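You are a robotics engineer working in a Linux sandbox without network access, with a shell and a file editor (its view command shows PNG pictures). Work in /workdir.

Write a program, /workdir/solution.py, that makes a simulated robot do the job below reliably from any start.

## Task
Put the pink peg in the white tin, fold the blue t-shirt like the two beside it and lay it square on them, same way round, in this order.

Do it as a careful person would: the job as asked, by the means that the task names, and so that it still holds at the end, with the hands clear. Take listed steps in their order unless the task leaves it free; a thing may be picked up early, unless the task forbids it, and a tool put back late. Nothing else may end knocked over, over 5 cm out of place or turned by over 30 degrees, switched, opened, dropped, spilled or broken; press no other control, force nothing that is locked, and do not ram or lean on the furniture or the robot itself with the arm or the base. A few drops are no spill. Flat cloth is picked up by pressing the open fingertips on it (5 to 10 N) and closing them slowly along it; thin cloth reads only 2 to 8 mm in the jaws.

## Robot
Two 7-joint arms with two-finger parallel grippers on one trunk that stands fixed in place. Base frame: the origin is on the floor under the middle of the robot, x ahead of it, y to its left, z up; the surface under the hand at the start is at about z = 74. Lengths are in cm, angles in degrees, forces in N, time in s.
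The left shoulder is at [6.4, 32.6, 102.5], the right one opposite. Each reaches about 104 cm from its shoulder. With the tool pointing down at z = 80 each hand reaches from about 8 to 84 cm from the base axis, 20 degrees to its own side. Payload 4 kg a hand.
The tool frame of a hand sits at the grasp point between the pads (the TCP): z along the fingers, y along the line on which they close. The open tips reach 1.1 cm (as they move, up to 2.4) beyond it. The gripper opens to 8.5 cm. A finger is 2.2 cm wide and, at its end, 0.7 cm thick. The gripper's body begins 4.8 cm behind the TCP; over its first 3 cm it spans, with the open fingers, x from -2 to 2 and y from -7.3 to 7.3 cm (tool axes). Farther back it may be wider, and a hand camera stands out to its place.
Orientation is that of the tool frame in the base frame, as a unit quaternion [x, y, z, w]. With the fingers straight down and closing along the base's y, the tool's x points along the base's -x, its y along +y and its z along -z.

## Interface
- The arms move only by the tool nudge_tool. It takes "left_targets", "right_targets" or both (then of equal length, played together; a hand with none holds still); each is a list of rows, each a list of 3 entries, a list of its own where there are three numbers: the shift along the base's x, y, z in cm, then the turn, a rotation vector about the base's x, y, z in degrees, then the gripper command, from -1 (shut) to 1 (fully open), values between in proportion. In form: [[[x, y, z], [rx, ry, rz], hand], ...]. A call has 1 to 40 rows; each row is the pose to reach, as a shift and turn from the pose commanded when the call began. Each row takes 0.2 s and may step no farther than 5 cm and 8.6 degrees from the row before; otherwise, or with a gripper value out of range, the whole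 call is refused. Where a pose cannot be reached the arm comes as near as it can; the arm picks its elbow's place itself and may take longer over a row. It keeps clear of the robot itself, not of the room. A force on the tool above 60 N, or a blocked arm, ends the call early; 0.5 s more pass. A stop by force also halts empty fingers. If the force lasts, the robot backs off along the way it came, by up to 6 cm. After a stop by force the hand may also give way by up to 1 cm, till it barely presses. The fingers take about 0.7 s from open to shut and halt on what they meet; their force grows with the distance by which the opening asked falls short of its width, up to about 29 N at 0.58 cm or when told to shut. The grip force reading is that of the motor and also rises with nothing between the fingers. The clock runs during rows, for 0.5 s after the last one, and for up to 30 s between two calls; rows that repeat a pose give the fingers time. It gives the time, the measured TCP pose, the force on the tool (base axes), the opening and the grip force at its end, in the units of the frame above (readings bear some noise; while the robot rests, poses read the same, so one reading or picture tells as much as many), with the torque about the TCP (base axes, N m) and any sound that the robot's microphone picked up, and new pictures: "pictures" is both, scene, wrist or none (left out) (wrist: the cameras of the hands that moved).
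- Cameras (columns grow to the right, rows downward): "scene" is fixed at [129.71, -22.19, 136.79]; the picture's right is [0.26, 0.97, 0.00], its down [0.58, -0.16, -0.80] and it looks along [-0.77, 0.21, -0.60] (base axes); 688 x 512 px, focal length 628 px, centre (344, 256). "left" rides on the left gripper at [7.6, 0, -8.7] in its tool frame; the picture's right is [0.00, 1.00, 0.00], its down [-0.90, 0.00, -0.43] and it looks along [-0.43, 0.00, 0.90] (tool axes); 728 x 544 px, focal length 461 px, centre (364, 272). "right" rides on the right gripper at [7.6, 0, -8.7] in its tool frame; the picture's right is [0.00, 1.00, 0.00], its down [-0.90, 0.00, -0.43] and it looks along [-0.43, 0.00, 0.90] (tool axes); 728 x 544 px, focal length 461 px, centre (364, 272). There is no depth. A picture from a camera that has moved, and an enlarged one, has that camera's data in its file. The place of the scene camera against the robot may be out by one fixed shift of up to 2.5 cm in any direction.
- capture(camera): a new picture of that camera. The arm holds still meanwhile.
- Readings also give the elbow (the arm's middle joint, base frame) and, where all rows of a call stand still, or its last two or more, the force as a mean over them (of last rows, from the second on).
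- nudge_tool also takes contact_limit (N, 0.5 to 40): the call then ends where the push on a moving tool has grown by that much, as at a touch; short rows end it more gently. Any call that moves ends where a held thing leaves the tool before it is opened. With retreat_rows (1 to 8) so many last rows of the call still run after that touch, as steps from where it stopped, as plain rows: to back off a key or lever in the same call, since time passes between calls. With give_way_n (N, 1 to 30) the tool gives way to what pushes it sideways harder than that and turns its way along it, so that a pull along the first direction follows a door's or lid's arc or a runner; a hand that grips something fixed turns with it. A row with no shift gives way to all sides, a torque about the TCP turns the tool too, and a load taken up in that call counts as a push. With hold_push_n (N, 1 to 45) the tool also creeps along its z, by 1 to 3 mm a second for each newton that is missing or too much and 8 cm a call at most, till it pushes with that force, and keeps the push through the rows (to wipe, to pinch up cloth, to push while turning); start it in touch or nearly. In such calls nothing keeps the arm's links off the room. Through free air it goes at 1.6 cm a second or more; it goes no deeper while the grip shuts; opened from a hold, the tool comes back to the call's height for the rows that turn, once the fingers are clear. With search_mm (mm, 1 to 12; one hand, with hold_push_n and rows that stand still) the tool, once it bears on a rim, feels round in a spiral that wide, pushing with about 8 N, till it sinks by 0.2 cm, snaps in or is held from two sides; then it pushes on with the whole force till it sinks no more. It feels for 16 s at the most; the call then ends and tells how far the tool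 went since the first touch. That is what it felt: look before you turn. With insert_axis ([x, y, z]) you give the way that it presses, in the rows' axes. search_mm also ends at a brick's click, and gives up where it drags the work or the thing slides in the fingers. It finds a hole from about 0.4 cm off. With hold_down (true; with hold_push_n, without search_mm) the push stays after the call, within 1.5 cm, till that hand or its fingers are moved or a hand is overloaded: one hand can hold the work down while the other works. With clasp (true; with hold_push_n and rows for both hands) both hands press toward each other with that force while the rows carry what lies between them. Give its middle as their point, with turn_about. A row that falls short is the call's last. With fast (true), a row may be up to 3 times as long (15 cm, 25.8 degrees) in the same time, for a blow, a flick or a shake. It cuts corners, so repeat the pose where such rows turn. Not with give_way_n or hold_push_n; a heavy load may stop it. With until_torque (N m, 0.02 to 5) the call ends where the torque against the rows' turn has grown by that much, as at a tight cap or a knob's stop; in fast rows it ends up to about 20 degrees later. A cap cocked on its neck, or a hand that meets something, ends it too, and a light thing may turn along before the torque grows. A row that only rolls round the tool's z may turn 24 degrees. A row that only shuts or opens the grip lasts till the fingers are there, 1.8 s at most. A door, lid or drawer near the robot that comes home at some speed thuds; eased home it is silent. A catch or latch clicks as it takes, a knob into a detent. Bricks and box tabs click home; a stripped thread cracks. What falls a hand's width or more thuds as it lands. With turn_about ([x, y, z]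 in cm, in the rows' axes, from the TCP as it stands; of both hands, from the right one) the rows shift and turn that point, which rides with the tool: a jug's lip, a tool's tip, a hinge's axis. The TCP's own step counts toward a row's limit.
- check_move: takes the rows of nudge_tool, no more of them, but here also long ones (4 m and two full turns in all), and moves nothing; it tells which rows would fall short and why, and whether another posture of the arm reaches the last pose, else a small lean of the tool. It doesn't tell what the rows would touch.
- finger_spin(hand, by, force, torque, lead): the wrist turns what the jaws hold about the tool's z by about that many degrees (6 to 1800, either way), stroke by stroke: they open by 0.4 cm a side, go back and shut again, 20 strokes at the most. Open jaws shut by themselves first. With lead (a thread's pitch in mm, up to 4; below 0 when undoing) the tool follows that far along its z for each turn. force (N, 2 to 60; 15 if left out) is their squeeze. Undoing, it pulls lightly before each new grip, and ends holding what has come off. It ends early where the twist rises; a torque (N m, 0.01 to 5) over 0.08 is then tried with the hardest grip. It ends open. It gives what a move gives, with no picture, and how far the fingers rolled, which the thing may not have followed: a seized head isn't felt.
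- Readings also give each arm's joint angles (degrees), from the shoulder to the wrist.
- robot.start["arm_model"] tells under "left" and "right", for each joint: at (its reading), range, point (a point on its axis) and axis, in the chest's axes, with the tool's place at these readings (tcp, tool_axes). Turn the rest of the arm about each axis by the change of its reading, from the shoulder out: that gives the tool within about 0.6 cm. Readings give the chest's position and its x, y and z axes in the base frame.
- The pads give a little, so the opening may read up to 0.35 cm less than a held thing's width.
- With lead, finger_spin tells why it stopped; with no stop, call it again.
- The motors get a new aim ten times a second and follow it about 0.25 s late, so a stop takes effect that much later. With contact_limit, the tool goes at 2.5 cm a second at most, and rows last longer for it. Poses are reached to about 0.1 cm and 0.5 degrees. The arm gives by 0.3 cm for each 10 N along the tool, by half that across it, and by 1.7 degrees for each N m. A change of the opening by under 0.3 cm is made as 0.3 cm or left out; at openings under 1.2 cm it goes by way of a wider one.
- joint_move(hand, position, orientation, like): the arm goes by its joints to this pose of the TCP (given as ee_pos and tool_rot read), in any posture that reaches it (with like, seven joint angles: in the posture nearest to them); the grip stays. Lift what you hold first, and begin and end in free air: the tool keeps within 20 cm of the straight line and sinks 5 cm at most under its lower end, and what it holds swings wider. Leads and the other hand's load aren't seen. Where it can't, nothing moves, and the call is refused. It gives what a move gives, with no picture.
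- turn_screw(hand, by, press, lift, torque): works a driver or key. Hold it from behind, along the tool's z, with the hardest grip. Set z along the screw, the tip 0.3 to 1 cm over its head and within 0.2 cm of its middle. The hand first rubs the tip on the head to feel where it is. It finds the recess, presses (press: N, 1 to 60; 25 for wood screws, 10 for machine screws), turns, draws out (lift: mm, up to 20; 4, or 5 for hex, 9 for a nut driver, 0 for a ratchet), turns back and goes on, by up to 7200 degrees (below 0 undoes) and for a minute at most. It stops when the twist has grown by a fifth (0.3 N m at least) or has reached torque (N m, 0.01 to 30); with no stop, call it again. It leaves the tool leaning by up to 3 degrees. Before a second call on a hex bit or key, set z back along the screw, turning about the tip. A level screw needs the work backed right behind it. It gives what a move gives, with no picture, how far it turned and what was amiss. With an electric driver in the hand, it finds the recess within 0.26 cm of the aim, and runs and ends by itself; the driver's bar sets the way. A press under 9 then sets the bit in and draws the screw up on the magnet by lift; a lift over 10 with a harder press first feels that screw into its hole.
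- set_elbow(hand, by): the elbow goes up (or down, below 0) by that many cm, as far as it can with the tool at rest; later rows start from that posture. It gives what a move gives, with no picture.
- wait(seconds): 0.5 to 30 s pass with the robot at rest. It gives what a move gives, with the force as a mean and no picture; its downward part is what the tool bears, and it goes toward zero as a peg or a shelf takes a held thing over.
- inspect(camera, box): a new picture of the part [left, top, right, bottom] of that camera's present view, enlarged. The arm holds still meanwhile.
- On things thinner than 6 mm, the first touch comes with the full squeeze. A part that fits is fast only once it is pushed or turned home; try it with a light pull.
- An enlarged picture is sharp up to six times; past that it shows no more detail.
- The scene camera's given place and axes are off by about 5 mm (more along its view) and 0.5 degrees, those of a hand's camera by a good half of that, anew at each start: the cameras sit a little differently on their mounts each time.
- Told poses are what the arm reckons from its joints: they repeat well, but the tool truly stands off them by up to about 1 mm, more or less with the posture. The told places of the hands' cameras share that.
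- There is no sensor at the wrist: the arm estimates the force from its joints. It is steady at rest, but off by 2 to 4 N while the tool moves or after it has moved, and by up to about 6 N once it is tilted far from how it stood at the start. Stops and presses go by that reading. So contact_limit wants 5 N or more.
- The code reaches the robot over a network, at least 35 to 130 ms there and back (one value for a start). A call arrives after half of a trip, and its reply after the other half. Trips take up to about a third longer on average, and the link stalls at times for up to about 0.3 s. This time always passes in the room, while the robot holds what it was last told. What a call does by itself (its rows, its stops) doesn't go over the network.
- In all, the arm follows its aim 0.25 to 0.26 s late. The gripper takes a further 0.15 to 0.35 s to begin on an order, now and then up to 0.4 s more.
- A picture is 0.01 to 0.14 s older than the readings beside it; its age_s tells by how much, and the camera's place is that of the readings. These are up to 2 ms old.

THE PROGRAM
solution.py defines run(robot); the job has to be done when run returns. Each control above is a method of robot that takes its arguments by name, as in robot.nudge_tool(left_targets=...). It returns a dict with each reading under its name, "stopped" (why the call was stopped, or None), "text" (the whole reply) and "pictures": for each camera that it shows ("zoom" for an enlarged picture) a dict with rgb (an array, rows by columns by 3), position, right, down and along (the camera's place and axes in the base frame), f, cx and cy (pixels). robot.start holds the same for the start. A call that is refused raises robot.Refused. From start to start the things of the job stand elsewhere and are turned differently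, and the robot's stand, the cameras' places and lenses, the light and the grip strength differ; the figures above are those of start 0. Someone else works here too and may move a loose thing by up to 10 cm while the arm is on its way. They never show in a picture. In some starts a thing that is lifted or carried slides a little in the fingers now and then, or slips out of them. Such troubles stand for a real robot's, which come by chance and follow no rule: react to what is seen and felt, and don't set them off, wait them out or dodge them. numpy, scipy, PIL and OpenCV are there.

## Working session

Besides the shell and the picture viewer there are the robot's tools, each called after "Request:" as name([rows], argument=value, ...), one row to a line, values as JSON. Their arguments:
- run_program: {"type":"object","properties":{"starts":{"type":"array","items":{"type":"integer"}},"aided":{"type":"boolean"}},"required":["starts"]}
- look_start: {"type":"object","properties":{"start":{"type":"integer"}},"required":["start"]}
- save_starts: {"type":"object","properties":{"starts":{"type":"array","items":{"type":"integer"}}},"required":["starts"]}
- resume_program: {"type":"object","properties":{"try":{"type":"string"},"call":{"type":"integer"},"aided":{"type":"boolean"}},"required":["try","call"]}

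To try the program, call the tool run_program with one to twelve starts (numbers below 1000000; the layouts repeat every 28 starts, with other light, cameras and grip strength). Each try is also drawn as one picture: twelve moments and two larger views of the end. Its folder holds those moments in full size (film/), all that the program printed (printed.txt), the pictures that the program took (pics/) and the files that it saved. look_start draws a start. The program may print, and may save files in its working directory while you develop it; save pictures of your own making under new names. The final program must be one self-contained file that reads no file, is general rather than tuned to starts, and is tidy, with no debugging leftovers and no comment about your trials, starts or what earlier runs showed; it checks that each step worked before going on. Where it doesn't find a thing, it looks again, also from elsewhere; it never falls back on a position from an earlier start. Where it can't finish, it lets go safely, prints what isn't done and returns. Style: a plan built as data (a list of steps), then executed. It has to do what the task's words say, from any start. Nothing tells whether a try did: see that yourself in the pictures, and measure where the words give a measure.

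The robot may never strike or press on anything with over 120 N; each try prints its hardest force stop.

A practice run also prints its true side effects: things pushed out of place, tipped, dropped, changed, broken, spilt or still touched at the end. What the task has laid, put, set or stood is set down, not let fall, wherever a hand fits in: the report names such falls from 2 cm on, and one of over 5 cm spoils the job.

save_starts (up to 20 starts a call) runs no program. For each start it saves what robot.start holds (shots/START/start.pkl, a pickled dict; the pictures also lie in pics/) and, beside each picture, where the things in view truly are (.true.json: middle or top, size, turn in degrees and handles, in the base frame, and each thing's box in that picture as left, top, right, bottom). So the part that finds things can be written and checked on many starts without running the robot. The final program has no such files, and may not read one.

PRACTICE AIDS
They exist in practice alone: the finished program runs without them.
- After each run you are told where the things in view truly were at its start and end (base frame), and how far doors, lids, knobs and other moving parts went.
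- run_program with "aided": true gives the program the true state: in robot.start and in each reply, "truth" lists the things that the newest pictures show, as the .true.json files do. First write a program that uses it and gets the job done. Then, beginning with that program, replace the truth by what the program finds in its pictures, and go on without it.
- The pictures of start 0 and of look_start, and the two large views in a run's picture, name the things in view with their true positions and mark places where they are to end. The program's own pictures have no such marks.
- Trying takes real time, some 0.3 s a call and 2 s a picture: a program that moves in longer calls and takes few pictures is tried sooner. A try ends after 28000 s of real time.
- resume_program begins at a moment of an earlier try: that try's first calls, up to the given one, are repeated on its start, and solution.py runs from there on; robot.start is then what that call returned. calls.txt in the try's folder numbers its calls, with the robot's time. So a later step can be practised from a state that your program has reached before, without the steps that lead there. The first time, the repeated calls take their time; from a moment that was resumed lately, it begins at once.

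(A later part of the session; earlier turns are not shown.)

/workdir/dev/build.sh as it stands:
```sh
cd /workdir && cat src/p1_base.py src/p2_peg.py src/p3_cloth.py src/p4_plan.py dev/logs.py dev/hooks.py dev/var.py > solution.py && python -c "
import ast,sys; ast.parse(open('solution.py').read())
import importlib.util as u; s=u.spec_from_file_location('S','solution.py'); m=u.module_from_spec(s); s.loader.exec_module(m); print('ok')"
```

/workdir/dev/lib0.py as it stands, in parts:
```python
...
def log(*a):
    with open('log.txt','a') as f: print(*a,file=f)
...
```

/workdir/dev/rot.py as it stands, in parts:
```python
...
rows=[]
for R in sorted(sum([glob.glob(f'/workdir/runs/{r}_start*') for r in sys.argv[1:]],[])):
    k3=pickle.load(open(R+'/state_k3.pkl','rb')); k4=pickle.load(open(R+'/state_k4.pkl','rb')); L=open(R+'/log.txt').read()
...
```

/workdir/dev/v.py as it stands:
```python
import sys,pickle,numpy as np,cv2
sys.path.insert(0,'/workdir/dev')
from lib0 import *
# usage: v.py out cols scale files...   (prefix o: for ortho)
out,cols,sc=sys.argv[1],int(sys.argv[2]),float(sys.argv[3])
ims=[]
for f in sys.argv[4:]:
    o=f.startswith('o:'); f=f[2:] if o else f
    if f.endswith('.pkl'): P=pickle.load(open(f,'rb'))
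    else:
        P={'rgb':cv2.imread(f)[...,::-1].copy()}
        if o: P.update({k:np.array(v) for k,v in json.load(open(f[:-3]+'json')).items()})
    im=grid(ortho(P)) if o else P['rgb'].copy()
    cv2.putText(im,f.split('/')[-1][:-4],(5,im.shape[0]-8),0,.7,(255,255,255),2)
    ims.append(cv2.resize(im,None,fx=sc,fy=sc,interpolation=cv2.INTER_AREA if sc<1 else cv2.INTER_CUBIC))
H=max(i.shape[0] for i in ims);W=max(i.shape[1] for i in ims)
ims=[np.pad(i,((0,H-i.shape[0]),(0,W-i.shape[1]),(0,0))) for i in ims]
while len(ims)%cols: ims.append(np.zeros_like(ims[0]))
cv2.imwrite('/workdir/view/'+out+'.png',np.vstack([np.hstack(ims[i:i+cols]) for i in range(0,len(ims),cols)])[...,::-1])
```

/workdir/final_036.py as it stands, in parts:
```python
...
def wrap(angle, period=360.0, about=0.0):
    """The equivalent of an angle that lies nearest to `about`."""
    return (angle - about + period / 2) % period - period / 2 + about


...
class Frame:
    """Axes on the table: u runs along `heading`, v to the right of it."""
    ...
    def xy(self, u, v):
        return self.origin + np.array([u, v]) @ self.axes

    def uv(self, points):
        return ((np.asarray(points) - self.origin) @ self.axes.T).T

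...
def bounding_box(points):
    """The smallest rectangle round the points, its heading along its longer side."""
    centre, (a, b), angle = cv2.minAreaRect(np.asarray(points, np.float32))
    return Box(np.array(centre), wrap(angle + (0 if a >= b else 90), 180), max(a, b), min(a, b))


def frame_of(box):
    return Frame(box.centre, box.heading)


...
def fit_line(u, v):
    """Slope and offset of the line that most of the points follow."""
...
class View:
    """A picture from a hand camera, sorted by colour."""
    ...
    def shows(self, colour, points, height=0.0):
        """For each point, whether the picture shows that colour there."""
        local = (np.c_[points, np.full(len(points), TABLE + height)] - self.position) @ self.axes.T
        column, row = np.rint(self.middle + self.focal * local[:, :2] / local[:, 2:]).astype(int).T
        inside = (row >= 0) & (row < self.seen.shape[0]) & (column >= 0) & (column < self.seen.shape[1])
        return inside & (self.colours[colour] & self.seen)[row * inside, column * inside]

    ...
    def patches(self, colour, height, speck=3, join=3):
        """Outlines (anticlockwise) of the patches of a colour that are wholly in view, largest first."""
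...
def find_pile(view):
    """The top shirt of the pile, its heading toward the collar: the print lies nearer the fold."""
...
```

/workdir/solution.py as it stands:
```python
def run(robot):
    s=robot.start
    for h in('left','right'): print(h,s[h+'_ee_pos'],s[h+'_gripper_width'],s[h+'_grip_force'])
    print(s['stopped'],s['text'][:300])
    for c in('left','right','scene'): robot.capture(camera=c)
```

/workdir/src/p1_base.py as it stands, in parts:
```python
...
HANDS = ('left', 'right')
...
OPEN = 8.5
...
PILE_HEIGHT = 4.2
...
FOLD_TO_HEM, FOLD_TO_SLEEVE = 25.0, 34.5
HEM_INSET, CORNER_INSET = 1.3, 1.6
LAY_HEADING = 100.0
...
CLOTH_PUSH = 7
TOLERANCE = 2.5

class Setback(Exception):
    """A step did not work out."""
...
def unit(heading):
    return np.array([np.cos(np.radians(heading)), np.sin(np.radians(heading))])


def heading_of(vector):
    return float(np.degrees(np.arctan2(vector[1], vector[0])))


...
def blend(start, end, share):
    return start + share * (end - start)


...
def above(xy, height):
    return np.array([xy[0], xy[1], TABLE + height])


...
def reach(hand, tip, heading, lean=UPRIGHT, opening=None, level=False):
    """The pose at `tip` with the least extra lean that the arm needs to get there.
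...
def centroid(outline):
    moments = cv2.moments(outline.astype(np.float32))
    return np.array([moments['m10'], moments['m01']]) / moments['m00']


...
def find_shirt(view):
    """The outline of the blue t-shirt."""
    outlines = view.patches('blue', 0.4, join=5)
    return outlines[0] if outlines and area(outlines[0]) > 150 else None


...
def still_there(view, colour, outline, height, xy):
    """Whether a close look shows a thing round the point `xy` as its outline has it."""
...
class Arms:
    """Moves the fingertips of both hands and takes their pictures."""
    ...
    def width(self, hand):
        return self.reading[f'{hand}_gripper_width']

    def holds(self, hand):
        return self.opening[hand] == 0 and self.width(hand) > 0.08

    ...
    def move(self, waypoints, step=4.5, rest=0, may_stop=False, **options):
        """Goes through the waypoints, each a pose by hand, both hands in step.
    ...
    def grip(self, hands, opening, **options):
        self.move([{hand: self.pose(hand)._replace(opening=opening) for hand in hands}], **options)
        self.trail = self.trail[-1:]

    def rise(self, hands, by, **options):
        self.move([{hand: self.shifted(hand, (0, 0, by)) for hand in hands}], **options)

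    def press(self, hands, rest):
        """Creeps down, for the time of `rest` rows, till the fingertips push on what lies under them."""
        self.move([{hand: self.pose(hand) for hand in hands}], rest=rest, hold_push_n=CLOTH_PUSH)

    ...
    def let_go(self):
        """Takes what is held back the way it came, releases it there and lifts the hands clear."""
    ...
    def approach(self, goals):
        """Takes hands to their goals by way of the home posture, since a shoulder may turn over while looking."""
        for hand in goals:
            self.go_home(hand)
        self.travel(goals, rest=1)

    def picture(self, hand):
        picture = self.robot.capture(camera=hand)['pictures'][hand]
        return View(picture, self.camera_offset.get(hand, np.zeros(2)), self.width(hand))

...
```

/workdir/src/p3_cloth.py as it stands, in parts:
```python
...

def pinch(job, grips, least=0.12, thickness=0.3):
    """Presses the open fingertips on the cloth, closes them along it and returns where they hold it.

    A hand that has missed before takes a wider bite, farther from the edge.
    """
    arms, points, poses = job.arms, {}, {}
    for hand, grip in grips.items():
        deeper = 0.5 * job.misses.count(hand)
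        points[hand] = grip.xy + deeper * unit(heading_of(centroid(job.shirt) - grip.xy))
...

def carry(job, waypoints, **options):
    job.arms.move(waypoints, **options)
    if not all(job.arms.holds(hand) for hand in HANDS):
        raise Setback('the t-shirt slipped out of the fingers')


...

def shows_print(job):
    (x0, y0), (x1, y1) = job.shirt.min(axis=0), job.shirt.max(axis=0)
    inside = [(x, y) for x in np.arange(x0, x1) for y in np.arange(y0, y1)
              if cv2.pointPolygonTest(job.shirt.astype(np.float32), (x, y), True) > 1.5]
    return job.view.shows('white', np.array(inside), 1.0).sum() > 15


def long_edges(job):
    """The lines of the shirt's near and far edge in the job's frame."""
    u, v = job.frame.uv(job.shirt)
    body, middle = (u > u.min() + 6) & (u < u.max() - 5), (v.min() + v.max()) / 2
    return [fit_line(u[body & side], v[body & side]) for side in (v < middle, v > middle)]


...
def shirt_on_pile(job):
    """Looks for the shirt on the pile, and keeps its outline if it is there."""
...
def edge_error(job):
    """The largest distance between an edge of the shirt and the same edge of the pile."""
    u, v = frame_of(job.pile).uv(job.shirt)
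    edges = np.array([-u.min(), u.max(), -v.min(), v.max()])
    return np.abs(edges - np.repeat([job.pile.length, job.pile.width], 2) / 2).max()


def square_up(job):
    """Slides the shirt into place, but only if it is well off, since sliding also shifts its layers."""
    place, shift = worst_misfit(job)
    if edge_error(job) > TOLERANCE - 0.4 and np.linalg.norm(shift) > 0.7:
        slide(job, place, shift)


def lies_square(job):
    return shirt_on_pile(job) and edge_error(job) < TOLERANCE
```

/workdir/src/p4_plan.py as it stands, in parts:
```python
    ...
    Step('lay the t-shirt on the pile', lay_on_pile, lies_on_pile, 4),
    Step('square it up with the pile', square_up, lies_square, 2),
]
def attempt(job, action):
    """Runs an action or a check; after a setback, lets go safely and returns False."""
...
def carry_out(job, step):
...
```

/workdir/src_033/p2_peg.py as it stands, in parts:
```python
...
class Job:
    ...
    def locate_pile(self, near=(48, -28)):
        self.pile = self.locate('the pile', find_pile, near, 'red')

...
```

Request:
resume_program(try="036_start301", call=107, aided=true)

```text
start 301: the program ran to its end; ended at 206 s after 3 calls; force stops 0; side effects: pelota tee is still touched; picture: runs/038_start301/film.png
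truly, at the start (base frame, cm): pink peg middle [56.2, 29.8, 74.7], turned -163.0 degrees; pelota tin top [77.2, -34.5, 74.4], turned -90.0 degrees; blue t-shirt middle [64.1, 1.5, 75.0], its own corners (two of the hem, then the upper outer ends) [[56.5, 14.1, 74.2], [47.2, -6.5, 74.2], [71.2, -20.8, 74.3], [63.5, 19.7, 74.1]], the middle of its top edge [80.6, 4.0, 74.2], 58% lying open; folded red t-shirt middle [55.3, -35.6, 77.1], turned -85.0 degrees; folded yellow t-shirt middle [56.5, -34.8, 75.0], turned -88.0 degrees; wing nut middle [48.5, 46.3, 75.2], turned -90.0 degrees; buffer middle [42.9, 46.7, 74.6], turned -90.0 degrees; buffer middle [37.7, 46.7, 74.6], turned -90.0 degrees; buffer middle [32.5, 46.7, 74.6], turned -90.0 degrees; wing nut middle [54.0, 46.3, 75.2], turned -90.0 degrees
truly, at the end (base frame, cm): pink peg middle [77.1, -34.4, 75.1], turned -89.0 degrees; pelota tin top [77.2, -34.5, 74.4], turned -90.0 degrees; blue t-shirt middle [56.4, -2.7, 75.5], its own corners (two of the hem, then the upper outer ends) [[60.2, -14.0, 75.2], [58.4, -12.6, 74.6], [59.9, -4.6, 75.6], [54.7, 4.3, 75.4]], the middle of its top edge [59.4, -10.3, 77.3], 26% lying open; folded yellow t-shirt middle [56.5, -34.8, 75.0], turned -88.0 degrees; folded red t-shirt middle [55.3, -35.6, 77.1], turned -85.0 degrees; white tin middle [77.2, -34.5, 75.5], turned -90.0 degrees; leaflet middle [107.6, -11.5, 87.3], turned 90.0 degrees
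left [65.53, -9.73, 79.15] 0.08 30.2
right [49.5, -11.79, 79.07] 0.36 29.8
None t: 205.7
left_ee_pos: [65.53, -9.73, 79.15]
left_tool_rot: [0.995, 0.079, 0.039, 0.039]
left_contact_force: [-1.1, -1.9, 0.6]
left_ft_torque: [0.21, -0.14, 0.2]
left_gripper_width: 0.08
left_grip_force: 30.2
left_joint angles: [28.8, 71.6, -27.9, 33.7, 27.4, 72.0, -53.3]
left_elbow: [41.2, 14.4, 116
```

```bash
cd /workdir && cp final_036.py solution.py; ls runs/037_start301/pics runs/038_start301/pics | grep png | tr '\n' ' '; python dev/v.py a 3 .7 $(ls runs/037_start301/pics/*.png | tail -3) $(ls runs/038_start301/pics/*.png | tail -3)
python - <<'E'
import glob,re,numpy as np
# all pinch widths by step in logged runs
from collections import defaultdict
W=defaultdict(list)
for R in sorted(glob.glob('/workdir/runs/0[123]*_start*/log.txt')):
    st='';pw=(9,9);cur=None
    for l in open(R):
        if l.startswith('=='): st=l[3:5]
        w=[float(x) for x in re.findall(r' w=([\d.]+)',l)]
        if len(w)==2:
            if st[:1]=='c' and max(w)<1.5:
                if min(pw)>1.5: cur=[w,w,R.split('/')[3]]; W[st].append(cur)
                elif cur: cur[1]=np.minimum(cur[1],w).tolist()
            pw=w
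for st,v in sorted(W.items()):
    a=np.array([x[0] for x in v]); b=np.array([x[1] for x in v])
    print(st,len(v),'L',np.percentile(a[:,0],[0,3,10,50,90]).round(2),'R',np.percentile(a[:,1],[0,3,10,50,90]).round(2),'min later',b.min(0))
    if st=='c3': print(sorted([(x[0][0],x[1][0],x[2]) for x in v])[:10])
E
```

```text
134_left.png 135_right.png 136_scene.png 136_left.png 137_right.png 138_scene.png c1 92 L [0.28 0.29 0.32 0.38 0.55] R [0.19 0.2  0.2  0.33 0.49] min later [0.23 0.19]
c2 92 L [0.2  0.2  0.23 0.27 0.4 ] R [0.18 0.2  0.23 0.24 0.32] min later [0.2  0.18]
c3 104 L [0.   0.   0.23 0.35 0.59] R [0.   0.2  0.24 0.35 0.43] min later [0. 0.]
[(0.0, 0.0, '013_start10'), (0.0, 0.0, '013_start10'), (0.0, 0.0, '013_start10'), (0.0, 0.0, '013_start16'), (0.0, 0.0, '014_start10'), (0.11, 0.11, '013_start16'), (0.18, 0.18, '010_start55'), (0.2, 0.2, '035_start233'), (0.21, 0.21, '017_start11'), (0.22, 0.22, '013_start5')]
c4 105 L [0.43 0.47 0.59 0.76 0.93] R [0.35 0.4  0.61 0.75 0.87] min later [0.43 0.35]
```

View /workdir/view/a.png

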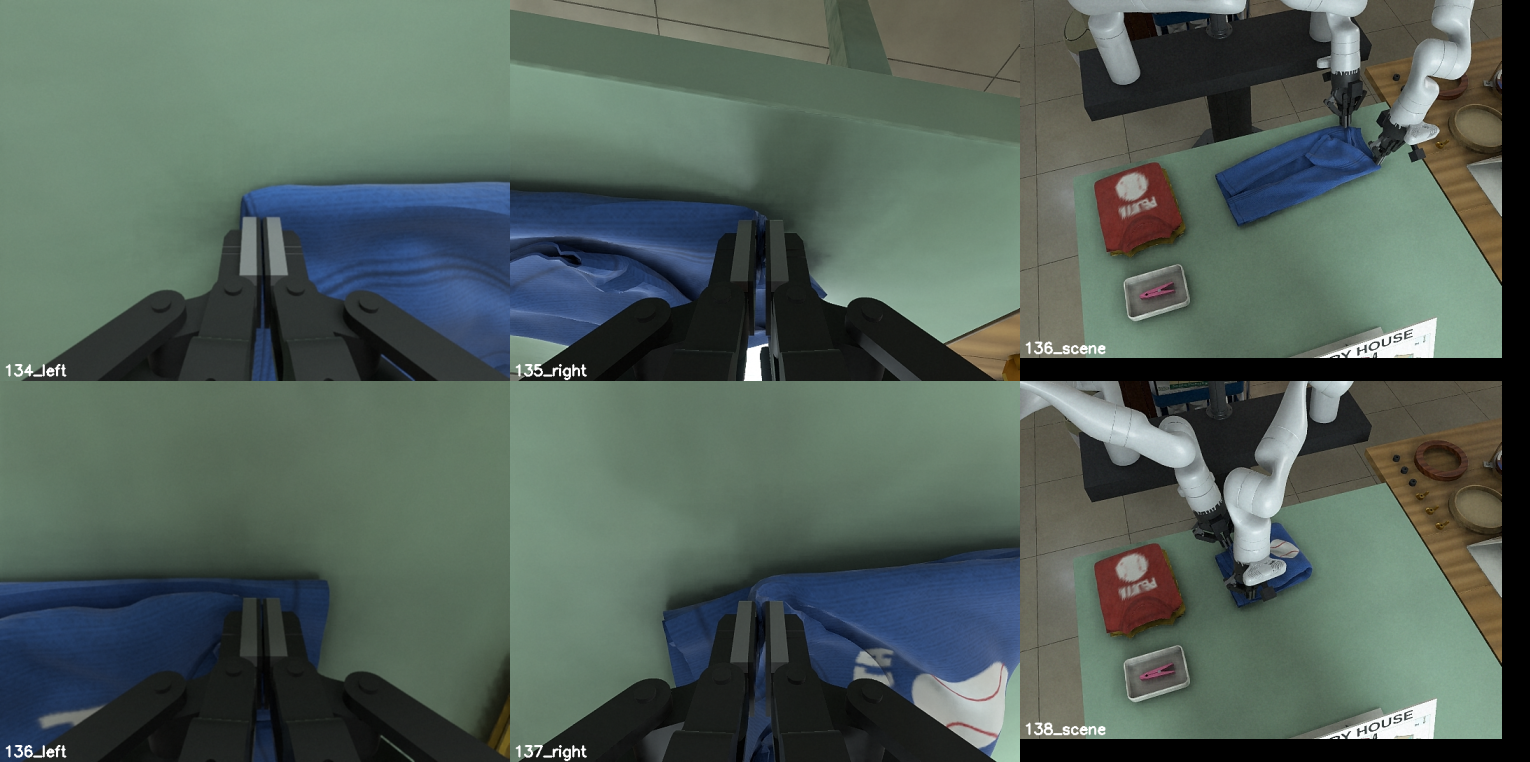

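```bash
cd /workdir && cat runs/0[0-3]*/printed.txt | grep -a -i 'setback' | sort | uniq -c | sort -rn | head; grep -h -B1 "did not close on the peg" runs/0[23]*/log.txt | grep -o '|l[^|]*w=[0-9.]*\||r.*w=[0-9.]*' | grep -o 'w=0[0-9.]*' | sort | uniq -c
cat > dev/meas.py <<'E'
import sys,glob,json,pickle,cv2,numpy as np
sys.path.insert(0,'/workdir')
import importlib.util as iu
sp=iu.spec_from_file_location('S',sys.argv[1]); S=iu.module_from_spec(sp); sp.loader.exec_module(S)
def load(f):
    P={'rgb':cv2.imread(f)[...,::-1].copy(),**{k:np.array(v) for k,v in json.load(open(f[:-3]+'json')).items()}}
    return S.View(P,np.zeros(2),8.5)
for R in sorted(sum([glob.glob(f'/workdir/runs/{r}_start*') for r in sys.argv[2:]],[])):
    fs=sorted(glob.glob(R+'/pics/*_right.png')); v=load(fs[-1]); o=v.patches('blue',S.PILE_HEIGHT+1.0,join=5)[0]
    pile=None
    for f in fs[-2::-1]:
        w=load(f)
        if w.position[2]>120 and w.axes[2][2]<-.99: pile=S.find_pile(w)
        if pile: break
    fr=S.frame_of(pile); u,vv=fr.uv(o)
    edges=np.array([-u.min(),u.max(),-vv.min(),vv.max()])-np.repeat([pile.length,pile.width],2)/2
    b=S.bounding_box(o); rot=S.wrap(b.heading-pile.heading,90); own=S.Frame(b.centre,pile.heading+rot); a,c=own.uv(o)
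    out=[]
    for s in(-1,1):
        m=(s*c>5)&(a>a.min()+1.5)&(a<a.max()-3.5); l=S.fit_line(a[m],c[m]); out.append((s*(c-np.polyval(l,a)))[s*c>5].max())
    g=np.array([own.xy(p,q) for p in np.arange(a.min()+1,a.max()-4,.25) for q in np.arange(-7.5,7.6,.25)])
    pu,pv=own.uv(g[v.shows('white',g,S.PILE_HEIGHT+2)]); mid=(pu.min()+pu.max())/2
    e=[((pu[m].min()+pu[m].max())/2,(pv[m].min()+pv[m].max())/2) for m in(pu<pu.min()+7,pu>pu.max()-3)]
    sl=(e[1][1]-e[0][1])/(e[1][0]-e[0][0]); col=e[1][1]+sl*(a.max()-1.5-e[1][0])
    print(R.split('/')[-1].replace('_start',' ').ljust(8),'size %.1f x %.1f (pile %.1f x %.1f)'%(np.ptp(a),np.ptp(c),pile.length,pile.width),'edges',edges.round(1),'rot %.0f'%rot,'out',np.round(out,1),'collar %.1f'%col,'print',np.round([pu.min()-a.min(),np.ptp(pu)],1))
E
python dev/meas.py final_036.py 034 035 036
```

```text
     18 Setback: a pinch took too little cloth
     11 SETBACK put_peg_in_tin the white tin was not found
     10 Setback: the fingers did not close on the peg
      2 Setback: a corner of the hem stayed on the table
      1 Setback: the t-shirt slipped out of the fingers
      1 Setback: the pile is not where it was seen
      1 SETBACK spread_and_fold_first_side stopped in row 10 (left hand): the arm was blocked (arm near the other arm); the commanded pose is now the measured one
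      1 SETBACK put_peg_in_tin the fingers did not close on the peg
      1 SETBACK put_peg_in_tin stopped in row 9 (right hand): the arm was blocked (hand on the other arm); the commanded pose is now the measured one
      5 w=0.0
034 105  size 20.5 x 18.7 (pile 21.5 x 17.7) edges [-0.2 -0.3  0.5  0.7] rot -3 out [0.8 0.4] collar 0.1 print [ 1.  11.8]
034 115  size 21.2 x 19.0 (pile 21.4 x 17.6) edges [ 0.4 -0.   0.6  1.6] rot 7 out [0.2 0.9] collar 0.7 print [ 1.7 11.8]
034 200  size 21.2 x 18.7 (pile 21.7 x 17.8) edges [-0.3  0.1  0.9  0.9] rot -4 out [0.4 0.6] collar -1.0 print [ 1.2 12. ]
034 201  size 21.8 x 18.2 (pile 21.8 x 18.0) edges [-0.2 -0.2  1.   0. ] rot 3 out [0.2 0.2] collar 2.3 print [ 1. 13.]
034 202  size 21.5 x 18.6 (pile 21.6 x 17.7) edges [-0.   0.8  0.8  0.9] rot 6 out [0.1 0.7] collar 0.8 print [ 2. 12.]
034 203  size 20.4 x 19.1 (pile 21.6 x 17.7) edges [-0.3 -0.5 -0.1  1.5] rot -3 out [0.6 0.1] collar 10.2 print [ 1.  15.3]
034 204  size 21.7 x 19.7 (pile 21.9 x 18.0) edges [-0.6  0.4  1.2  0.5] rot 1 out [0.2 0.4] collar -0.3 print [ 1.7 12.3]
034 205  size 21.8 x 19.4 (pile 22.1 x 18.0) edges [ 0.5 -0.8  0.2  1.3] rot 0 out [0.3 1.2] collar -1.8 print [ 1.  12.5]
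034 206  size 21.6 x 19.1 (pile 21.9 x 17.8) edges [-0.5  0.4  1.5  0.3] rot 3 out [0.3 0.2] collar 2.1 print [ 1. 13.]
034 86   size 21.4 x 19.0 (pile 21.7 x 17.7) edges [-0.2 -0.   1.2  0.1] rot 0 out [0.2 0.5] collar -0.9 print [ 1. 13.]
034 94   size 21.5 x 19.3 (pile 21.5 x 17.6) edges [-0.3  0.3  1.   0.7] rot 0 out [0.2 0.5] collar 0.9 print [ 1.  12.5]
034 98   size 21.6 x 19.2 (pile 21.5 x 17.7) edges [-0.3  0.6  1.1  0.4] rot 1 out [0.5 0.2] collar -9.5 print [ 1.  16.5]
035 105  size 21.6 x 19.2 (pile 21.6 x 17.7) edges [-0.2  0.3  0.6  1. ] rot 3 out [1.6 0.2] collar 1.4 print [ 1.  12.8]
035 112  size 22.2 x 18.7 (pile 21.7 x 17.8) edges [0.6 0.  1.3 0.2] rot -3 out [0.4 0.3] collar 0.1 print [ 2.5 12. ]
035 140  size 21.7 x 18.0 (pile 21.6 x 17.6) edges [ 0.1  0.1 -0.1  0.7] rot 1 out [0.4 0.2] collar -0.9 print [ 2.2 12.3]
035 150  size 21.6 x 20.1 (pile 21.9 x 17.9) edges [-0.4  0.4  1.7  0.6] rot -4 out [0.1 0.7] collar -2.5 print [ 1.  13.3]
035 161  size 22.0 x 18.4 (pile 21.7 x 17.9) edges [ 0.5 -0.1  0.2  0.4] rot 1 out [0.2 0.3] collar -1.3 print [ 1. 14.]
035 178  size 21.5 x 19.6 (pile 22.0 x 17.9) edges [-1.   0.6  0.8  1.2] rot 2 out [0.2 0.5] collar -0.4 print [ 2.2 12. ]
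035 200  size 21.8 x 18.6 (pile 21.6 x 17.9) edges [0.3 0.4 1.  0.2] rot -3 out [0.3 0.1] collar 0.1 print [ 2.2 12. ]
035 204  size 22.1 x 18.4 (pile 21.9 x 18.0) edges [0.4 0.4 0.6 0.2] rot 3 out [0.1 1.1] collar -0.9 print [ 1.  13.3]
035 205  size 22.0 x 19.5 (pile 22.0 x 18.1) edges [-0.   0.2  1.2  0.4] rot -2 out [0.2 0.1] collar 1.7 print [ 1.  13.5]
035 228  size 21.5 x 19.4 (pile 21.7 x 17.9) edges [-0.7  0.6  0.7  0.9] rot 1 out [0.2 0.5] collar -0.9 print [ 2. 12.]
035 232  size 22.0 x 18.9 (pile 21.6 x 17.7) edges [0.3 0.1 0.8 1.2] rot 5 out [0.2 0.2] collar -0.1 print [ 2.2 11.8]
035 233  size 21.9 x 19.2 (pile 21.7 x 17.8) edges [-0.6  0.8  1.1  0.5] rot -1 out [0.3 0.5] collar 3.7 print [ 1.  13.5]
036 300  size 20.3 x 20.0 (pile 21.6 x 17.8) edges [-0.6 -0.7  1.1  1. ] rot -0 out [0.2 0.9] collar 1.7 print [ 1.  12.3]
036 301  size 21.2 x 19.5 (pile 21.8 x 17.9) edges [-0.3 -0.4  0.8  1.3] rot 6 out [0.4 0.5] collar -0.4 print [ 1. 12.]
036 302  size 20.6 x 18.5 (pile 21.5 x 17.7) edges [-0.4 -0.4  0.6  0.1] rot -1 out [0.2 0.1] collar 1.6 print [ 1.  12.3]
036 303  size 21.2 x 19.6 (pile 21.7 x 17.8) edges [-0.1  0.1  1.6  0.2] rot -3 out [0.2 0.1] collar -0.0 print [ 1.7 12. ]
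036 304  size 20.7 x 18.4 (pile 21.4 x 17.6) edges [-0.2 -0.6  0.1  0.7] rot 1 out [0.2 0.3] collar 0.6 print [ 1.  12.5]
036 305  size 21.1 x 20.2 (pile 21.7 x 17.8) edges [-0.2 -0.2  1.   1.4] rot 4 out [0.6 0.3] collar 3.2 print [ 1.  12.3]
036 306  size 21.2 x 19.8 (pile 21.8 x 17.9) edges [-0.2 -0.5  1.5  0.5] rot -1 out [0.1 0.2] collar 2.7 print [ 1.  12.5]
036 307  size 21.2 x 19.0 (pile 21.6 x 17.7) edges [ 0.  -0.4  0.7  0.7] rot 2 out [0.4 0.1] collar 3.0 print [ 1.  12.8]
036 308  size 21.7 x 17.7 (pile 21.5 x 17.7) edges [-0.2  0.5  0.2  0.1] rot 3 out [0.2 0.1] collar 0.6 print [ 2.  11.8]
036 309  size 21.3 x 19.7 (pile 21.8 x 17.8) edges [-0.4 -0.1  0.4  1.5] rot 1 out [0.2 0.8] collar 2.4 print [ 1.  12.3]
036 310  size 21.8 x 18.9 (pile 21.8 x 17.8) edges [-0.2  0.3  0.9  0.2] rot 0 out [0.3 1. ] collar -0.8 print [ 2.5 11.8]
036 311  size 21.2 x 18.6 (pile 21.6 x 17.6) edges [-0.4  0.3  1.4 -0.2] rot -3 out [0.1 0.3] collar -0.9 print [ 2.2 11.8]
```

```bash
cd /workdir && python - <<'E'
p='src/p1_base.py'; s=open(p).read()
s=s.replace("self.width(hand) > 0.08","self.width(hand) > 0.05")
open(p,'w').write(s)
p='src/p3_cloth.py'; s=open(p).read()
s=s.replace("def pinch(job, grips, least=0.12, thickness=0.3):","def pinch(job, grips, least=0.17, thickness=0.3):")
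old=s[s.index("def shows_print(job):"):s.index("def long_edges(job):")]
new='''def print_spots(job, height):
    """Points, half a centimetre apart, where the shirt shows its white print."""
    (x0, y0), (x1, y1) = job.shirt.min(axis=0), job.shirt.max(axis=0)
    spots = np.array([(x, y) for x in np.arange(x0, x1, 0.5) for y in np.arange(y0, y1, 0.5)])
    white = spots[job.view.shows('white', spots, height)]
    return white[[cv2.pointPolygonTest(job.shirt.astype(np.float32), tuple(spot), True) > 1.5 for spot in white]]


def shows_print(job, height=1.0):
    return len(print_spots(job, height)) > 60


'''
s=s.replace(old,new)
s=s.replace('''def square_up(job):''','''def collar_offset(job):
    """How far beside the shirt's middle the collar lies: the print's ball and lettering line up with it."""
    frame = frame_of(job.pile)
    u, v = frame.uv(job.shirt)
    printed = frame.uv(print_spots(job, PILE_HEIGHT + 1.5)).T
    upper = printed[:, 0] > printed[:, 0].max() - 4
    ball, lettering = printed[~upper].mean(axis=0), printed[upper].mean(axis=0)
    collar = blend(ball, lettering, (u.max() - 2 - ball[0]) / (lettering[0] - ball[0]))
    shoulders = v[u > u.max() - 5]
    return collar[1] - (shoulders.min() + shoulders.max()) / 2


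def square_up(job):''')
s=s.replace("""    return shirt_on_pile(job) and edge_error(job) < TOLERANCE
""","""    return (shirt_on_pile(job) and edge_error(job) < TOLERANCE
            and shows_print(job, PILE_HEIGHT + 1.5) and abs(collar_offset(job)) < TOLERANCE)
""")
open(p,'w').write(s)
p='src/p4_plan.py'; s=open(p).read()
s=s.replace("'square it up with the pile'","'square it up with the pile, its collar in the middle'")
open(p,'w').write(s)
E
sh dev/final.sh; cp solution.py cand.py
python - <<'E'
s=open('/workdir/dev/meas.py').read()
a=s.index("    g=np.array([own.xy"); b=s.index("    print(R.split")
s=s[:a]+"""    class J: pass
    j=J(); j.view,j.shirt,j.pile=v,o,pile; col=S.collar_offset(j); n=len(S.print_spots(j,5.7)); tn=''
    import os
    if os.path.exists(R+'/truth.pkl'):
        T=pickle.load(open(R+'/truth.pkl','rb'))['blue t-shirt']; tn='true %.1f'%(fr.uv(T['neck'][:2])[1]-fr.uv(T['centre'][:2])[1])
"""+s[b:].replace(",'print',np.round([pu.min()-a.min(),np.ptp(pu)],1))",",n,tn)")
open('/workdir/dev/meas.py','w').write(s)
E
python dev/meas.py cand.py 034 035 036 | awk '{printf "%s %s ",$1,$2; for(i=1;i<=NF;i++) if($i=="collar") for(k=i;k<=NF;k++) printf "%s ",$k; print ""}' | paste - - -
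```

```text
unused: ['_', '__init__', 'run']
long lines: [] lines 1066
io: []
034 105 collar -1.1 287 true -0.7 	034 115 collar 0.5 285 true -0.3 	034 200 collar -1.0 313 true 0.2 
034 201 collar 0.4 323 true 0.1 	034 202 collar 0.3 298 true -0.0 	034 203 collar -1.2 300 true -0.1 
034 204 collar -2.4 345 true 0.5 	034 205 collar -0.2 272 true 1.0 	034 206 collar -0.1 325 true -0.9 
034 86 collar 0.6 302 true 0.5 	034 94 collar -1.2 295 true -0.8 	034 98 collar -0.4 282 true 0.2 
035 105 collar -0.3 296 true -1.1 	035 112 collar 0.3 324 true 0.2 	035 140 collar -0.2 318 true -0.6 
035 150 collar -0.2 286 true 1.0 	035 161 collar -4.1 324 true 0.2 	035 178 collar -0.5 312 true -0.1 
035 200 collar 0.9 316 true 1.2 	035 204 collar -2.3 327 true 0.1 	035 205 collar -0.0 309 true 0.5 
035 228 collar -0.2 309 true 0.1 	035 232 collar -0.3 304 true -0.4 	035 233 collar 1.7 303 true 1.9 
036 300 collar -0.7 288 	036 301 collar -2.9 287 	036 302 collar -0.5 286 
036 303 collar 0.6 302 	036 304 collar -1.0 303 	036 305 collar 0.3 293 
036 306 collar 0.3 282 	036 307 collar 0.7 303 	036 308 collar 0.2 294 
036 309 collar 0.0 307 	036 310 collar -1.2 297 	036 311 collar -0.2 296 
```

```bash
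cd /workdir && cat > /tmp/t.py <<'E'
import sys,glob,json,cv2,numpy as np
sys.path.insert(0,'/workdir'); import cand as S
ims=[]
for r in('035_start161','034_start204','035_start204','036_start301'):
    f=sorted(glob.glob(f'/workdir/runs/{r}/pics/*_right.png'))[-1]
    P={'rgb':cv2.imread(f)[...,::-1].copy(),**{k:np.array(v) for k,v in json.load(open(f[:-3]+'json')).items()}}
    v=S.View(P,np.zeros(2),8.5); im=P['rgb'].copy(); im[v.colours['white']]=(255,0,255); ims.append(im[130:410,230:510])
cv2.imwrite('/workdir/view/a.png',np.hstack(ims)[...,::-1])
E
python /tmp/t.py
```

```text
(no output)
```

View /workdir/view/a.png

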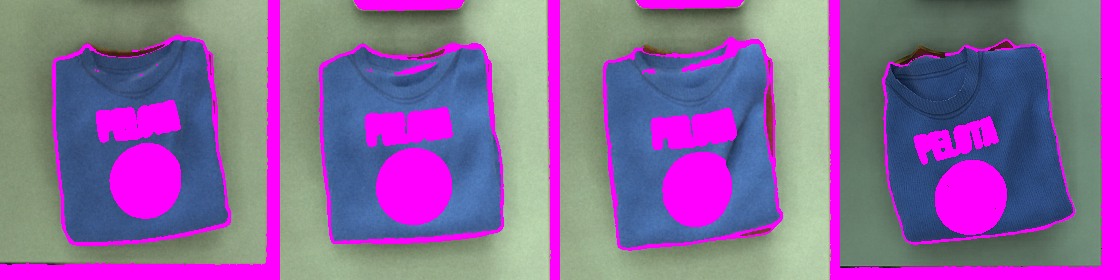

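```bash
cd /workdir && python - <<'E'
p='src/p3_cloth.py'; s=open(p).read()
s=s.replace("""    upper = printed[:, 0] > printed[:, 0].max() - 4
    ball, lettering = printed[~upper].mean(axis=0), printed[upper].mean(axis=0)
""","""    up = printed[:, 0] - printed[:, 0].min()
    ball, lettering = printed[up < BALL_SIZE].mean(axis=0), printed[(up >= BALL_SIZE) & (up < PRINT_SIZE)].mean(axis=0)
""")
open(p,'w').write(s)
p='src/p1_base.py'; s=open(p).read()
s=s.replace("HEM_INSET, CORNER_INSET","BALL_SIZE, PRINT_SIZE = 8.0, 12.5\nHEM_INSET, CORNER_INSET",1)
open(p,'w').write(s)
E
sh dev/final.sh; cp solution.py cand.py
python dev/meas.py cand.py 034 035 036 | awk '{printf "%s %s ",$1,$2; for(i=1;i<=NF;i++) if($i=="collar") for(k=i;k<=NF;k++) printf "%s ",$k; print ""}' | paste - - -
python - <<'E'
import sys,glob,pickle,time,numpy as np
sys.path.insert(0,'/workdir'); import cand as S
class J: pass
for st in('k1','k3'):
    n=[];t=time.time()
    for f in sorted(glob.glob(f'/workdir/runs/0[23]*/*_{st}_*.pkl')):
        P=pickle.load(open(f,'rb')); j=J(); j.view=S.View(P,np.zeros(2),P['w']); j.shirt=S.find_shirt(j.view)
        if j.shirt is not None: n.append(len(S.print_spots(j,1.0)))
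    print(st,len(n),sorted(n)[:6],sorted(n)[-6:],round((time.time()-t)/len(n),2))
E
```

```text
unused: ['_', '__init__', 'run']
long lines: [] lines 1067
io: []
034 105 collar -0.9 287 true -0.7 	034 115 collar 0.9 285 true -0.3 	034 200 collar -1.2 313 true 0.2 
034 201 collar 0.4 323 true 0.1 	034 202 collar 0.3 298 true -0.0 	034 203 collar -1.2 300 true -0.1 
034 204 collar -0.3 345 true 0.5 	034 205 collar -0.2 272 true 1.0 	034 206 collar -0.1 325 true -0.9 
034 86 collar 0.6 302 true 0.5 	034 94 collar -1.2 295 true -0.8 	034 98 collar -0.4 282 true 0.2 
035 105 collar -0.3 296 true -1.1 	035 112 collar 0.3 324 true 0.2 	035 140 collar -0.2 318 true -0.6 
035 150 collar -0.2 286 true 1.0 	035 161 collar -0.2 324 true 0.2 	035 178 collar -0.5 312 true -0.1 
035 200 collar 0.9 316 true 1.2 	035 204 collar 0.7 327 true 0.1 	035 205 collar -0.0 309 true 0.5 
035 228 collar -0.2 309 true 0.1 	035 232 collar -0.3 304 true -0.4 	035 233 collar 1.7 303 true 1.9 
036 300 collar -0.4 288 	036 301 collar -2.3 287 	036 302 collar -0.5 286 
036 303 collar 0.6 302 	036 304 collar -1.0 303 	036 305 collar 0.3 293 
036 306 collar 0.3 282 	036 307 collar 0.7 303 	036 308 collar 0.2 294 
036 309 collar 0.3 307 	036 310 collar -1.2 297 	036 311 collar -0.2 296 
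k1 60 [0, 0, 0, 0, 0, 0] [17, 21, 25, 41, 52, 60] 0.02
k3 64 [274, 279, 283, 288, 289, 290] [334, 334, 345, 350, 353, 376] 0.02
```

```bash
cd /workdir && python - <<'E'
p='src/p3_cloth.py'; s=open(p).read()
s=s.replace("len(print_spots(job, height)) > 60","len(print_spots(job, height)) > 150").replace("abs(collar_offset(job)) < TOLERANCE)","abs(collar_offset(job)) < COLLAR_TOLERANCE)")
open(p,'w').write(s)
p='src/p1_base.py'; s=open(p).read()
s=s.replace("TOLERANCE = 2.5","TOLERANCE, COLLAR_TOLERANCE = 2.5, 2.0",1)
open(p,'w').write(s)
E
sh dev/final.sh; cp solution.py cand.py; cat >> solution.py <<'E'

def run(robot):
    job = Job(robot); a = job.arms
    a.opening = {'left': 0, 'right': 0}; a.heading = {'left': 13., 'right': 193.}
    print([a.width(h) for h in HANDS])
    job.misses = ['left']; a.let_go()
    job.frame = Frame((62, -13), 102)
    print(attempt(job, folded_in_half))
    for _ in range(3):
        attempt(job, fold_in_half)
        if attempt(job, folded_in_half): break
    job.locate_pile()
    for step in PLAN[6:]: print(step.goal, carry_out(job, step))
E
```

```text
unused: ['_', '__init__', 'run']
long lines: [] lines 1067
io: []
```

Request:
resume_program(try="036_start301", call=105, aided=true)

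```text
start 301: the program ran to its end; ended at 325 s after 55 calls; force stops 0; side effects: none; picture: runs/039_start301/film.png
truly, at the start (base frame, cm): pink peg middle [56.2, 29.8, 74.7], turned -163.0 degrees; pelota tin top [77.2, -34.5, 74.4], turned -90.0 degrees; blue t-shirt middle [64.1, 1.5, 75.0], its own corners (two of the hem, then the upper outer ends) [[56.5, 14.1, 74.2], [47.2, -6.5, 74.2], [71.2, -20.8, 74.3], [63.5, 19.7, 74.1]], the middle of its top edge [80.6, 4.0, 74.2], 58% lying open; folded red t-shirt middle [55.3, -35.6, 77.1], turned -85.0 degrees; folded yellow t-shirt middle [56.5, -34.8, 75.0], turned -88.0 degrees; wing nut middle [48.5, 46.3, 75.2], turned -90.0 degrees; buffer middle [42.9, 46.7, 74.6], turned -90.0 degrees; buffer middle [37.7, 46.7, 74.6], turned -90.0 degrees; buffer middle [32.5, 46.7, 74.6], turned -90.0 degrees; wing nut middle [54.0, 46.3, 75.2], turned -90.0 degrees
truly, at the end (base frame, cm): pink peg middle [77.1, -34.4, 75.1], turned -89.0 degrees; pelota tin top [77.2, -34.5, 74.4], turned -90.0 degrees; blue t-shirt middle [54.3, -35.8, 79.5], its own corners (two of the hem, then the upper outer ends) [[62.7, -31.9, 78.8], [61.4, -35.6, 78.8], [56.8, -32.0, 80.3], [57.4, -36.9, 79.3]], the middle of its top edge [64.0, -33.8, 78.8], 24% lying open; wing nut middle [48.5, 46.3, 75.2], turned -90.0 degrees; wing nut middle [54.0, 46.3, 75.2], turned -90.0 degrees; buffer middle [42.9, 46.7, 74.6], turned -90.0 degrees; buffer middle [37.7, 46.7, 74.6], turned -90.0 degrees; wing nut middle [59.5, 46.3, 75.2], turned -90.0 degrees; buffer middle [32.5, 46.7, 74.6], turned -90.0 degrees; bearing ring middle [37.5, 59.0, 75.0], turned -90.0 degrees; drum head middle [57.5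, 60.0, 75.1], turned -90.0 degrees; folded red t-shirt middle [55.3, -35.6, 77.1], turned -85.0 degrees; folded yellow t-shirt middle [56.5, -34.8, 75.0], turned -88.0 degrees
[0.16, 0.36]
False
lay the t-shirt on the pile True
square it up with the pile, its collar in the middle True
```

```bash
cd /workdir && cp cand.py solution.py; ls runs/039_start301/pics/*.png | xargs -n1 basename | tr '\n' ' '; L=($(ls runs/039_start301/pics/*.png)); python dev/v.py a 4 .55 ${L[0]} ${L[1]} ${L[3]} ${L[-1]}; python dev/meas.py cand.py 039
```

```text
137_right.png 139_left.png 144_left.png 145_right.png 156_right.png 159_right.png 161_right.png 165_left.png 166_right.png 172_left.png 174_left.png 187_right.png 195_right.png 039 301  size 21.6 x 19.2 (pile 21.8 x 17.9) edges [ 0.9 -0.1  0.7  1.1] rot 6 out [0.2 1.4] collar -0.4 278 
```

View /workdir/view/a.png

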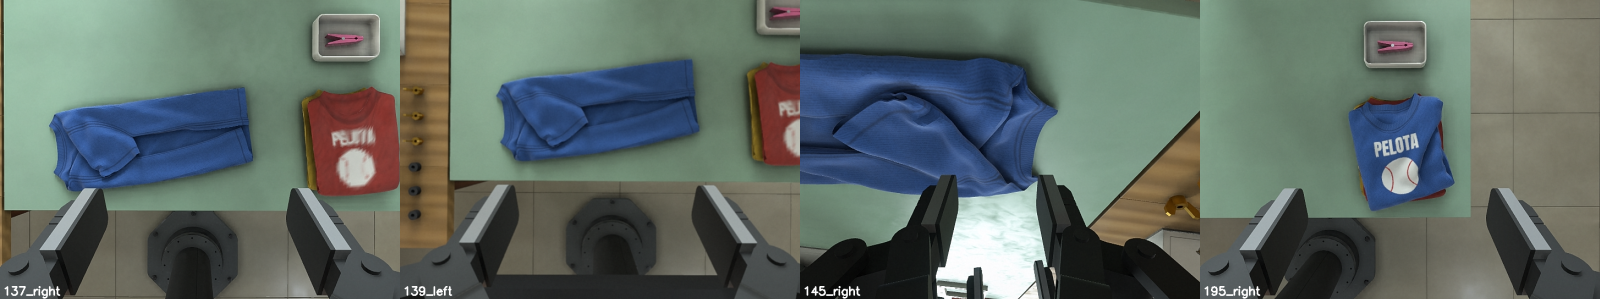

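```bash
cd /workdir && cp -r src src_039 && python - <<'E'
p='src/p3_cloth.py'; s=open(p).read()
a=s.index("def pinch("); b=s.index("def carry(")
new='''def pinch(job, grips, least=0.17, thickness=0.3):
    """Presses the open fingertips on the cloth, closes them along it and returns where they hold it.

    A hand that has missed takes a wider bite, farther from the edge, while the other one holds on.
    """
    arms = job.arms

    def point(hand):
        return grips[hand].xy + 0.5 * job.misses.count(hand) * unit(heading_of(centroid(job.shirt) - grips[hand].xy))

    def over(hand, height):
        _, heading, lean, opening = grips[hand]
        pose = reach(hand, above(point(hand), thickness), heading, lean,
                     min(opening + job.misses.count(hand), OPEN), level=True)
        slant = 1.1 * np.radians(pose.lean)
        return pose._replace(tip=pose.tip + np.r_[slant, height + np.linalg.norm(slant)])

    arms.approach({hand: over(hand, 9) for hand in HANDS})
    if not all(still_there(arms.picture(hand), 'blue', job.shirt, 0.4, point(hand)) for hand in HANDS):
        raise Setback('the t-shirt is not where it was seen')
    empty = HANDS
    for _ in range(2):
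        arms.move([{hand: over(hand, height) for hand in empty} for height in (3, 0.3)])
        arms.press(empty, rest=10)
        arms.grip(empty, 0, hold_push_n=CLOTH_PUSH)
        empty = [hand for hand in empty if arms.width(hand) < least]
        if not empty:
            return {hand: point(hand) for hand in HANDS}
        job.misses += empty
        arms.grip(empty, 2.5)
        arms.rise(empty, 3)
    raise Setback('a pinch took too little cloth')


'''
open(p,'w').write(s[:a]+new+s[b:])
E
cat > dev/var.py <<'E'
FORCE={}
_w=Arms.width; _g=Arms.grip; FAKE=[]
def _grip(self,hands,opening,**k):
    FAKE.clear(); _g(self,hands,opening,**k)
    if opening==0 and TAG[0] in FORCE: FAKE.append(FORCE.pop(TAG[0])); log('M0 forced miss',FAKE)
Arms.grip=_grip; Arms.width=lambda self,hand: 0.1 if hand in FAKE else _w(self,hand)
F=lambda **k:dict(FORCE=k)
VAR={240:F(c3='left'),241:F(c3='left'),242:F(c3='left'),243:F(c3='right'),244:F(c4='left'),245:F(c4='left'),246:F(c4='right'),247:F(c4='right'),
     248:F(c1='left'),249:F(c1='right'),250:F(c2='left'),251:F(c2='right')}
E
sh dev/build.sh
```

```text
ok
```

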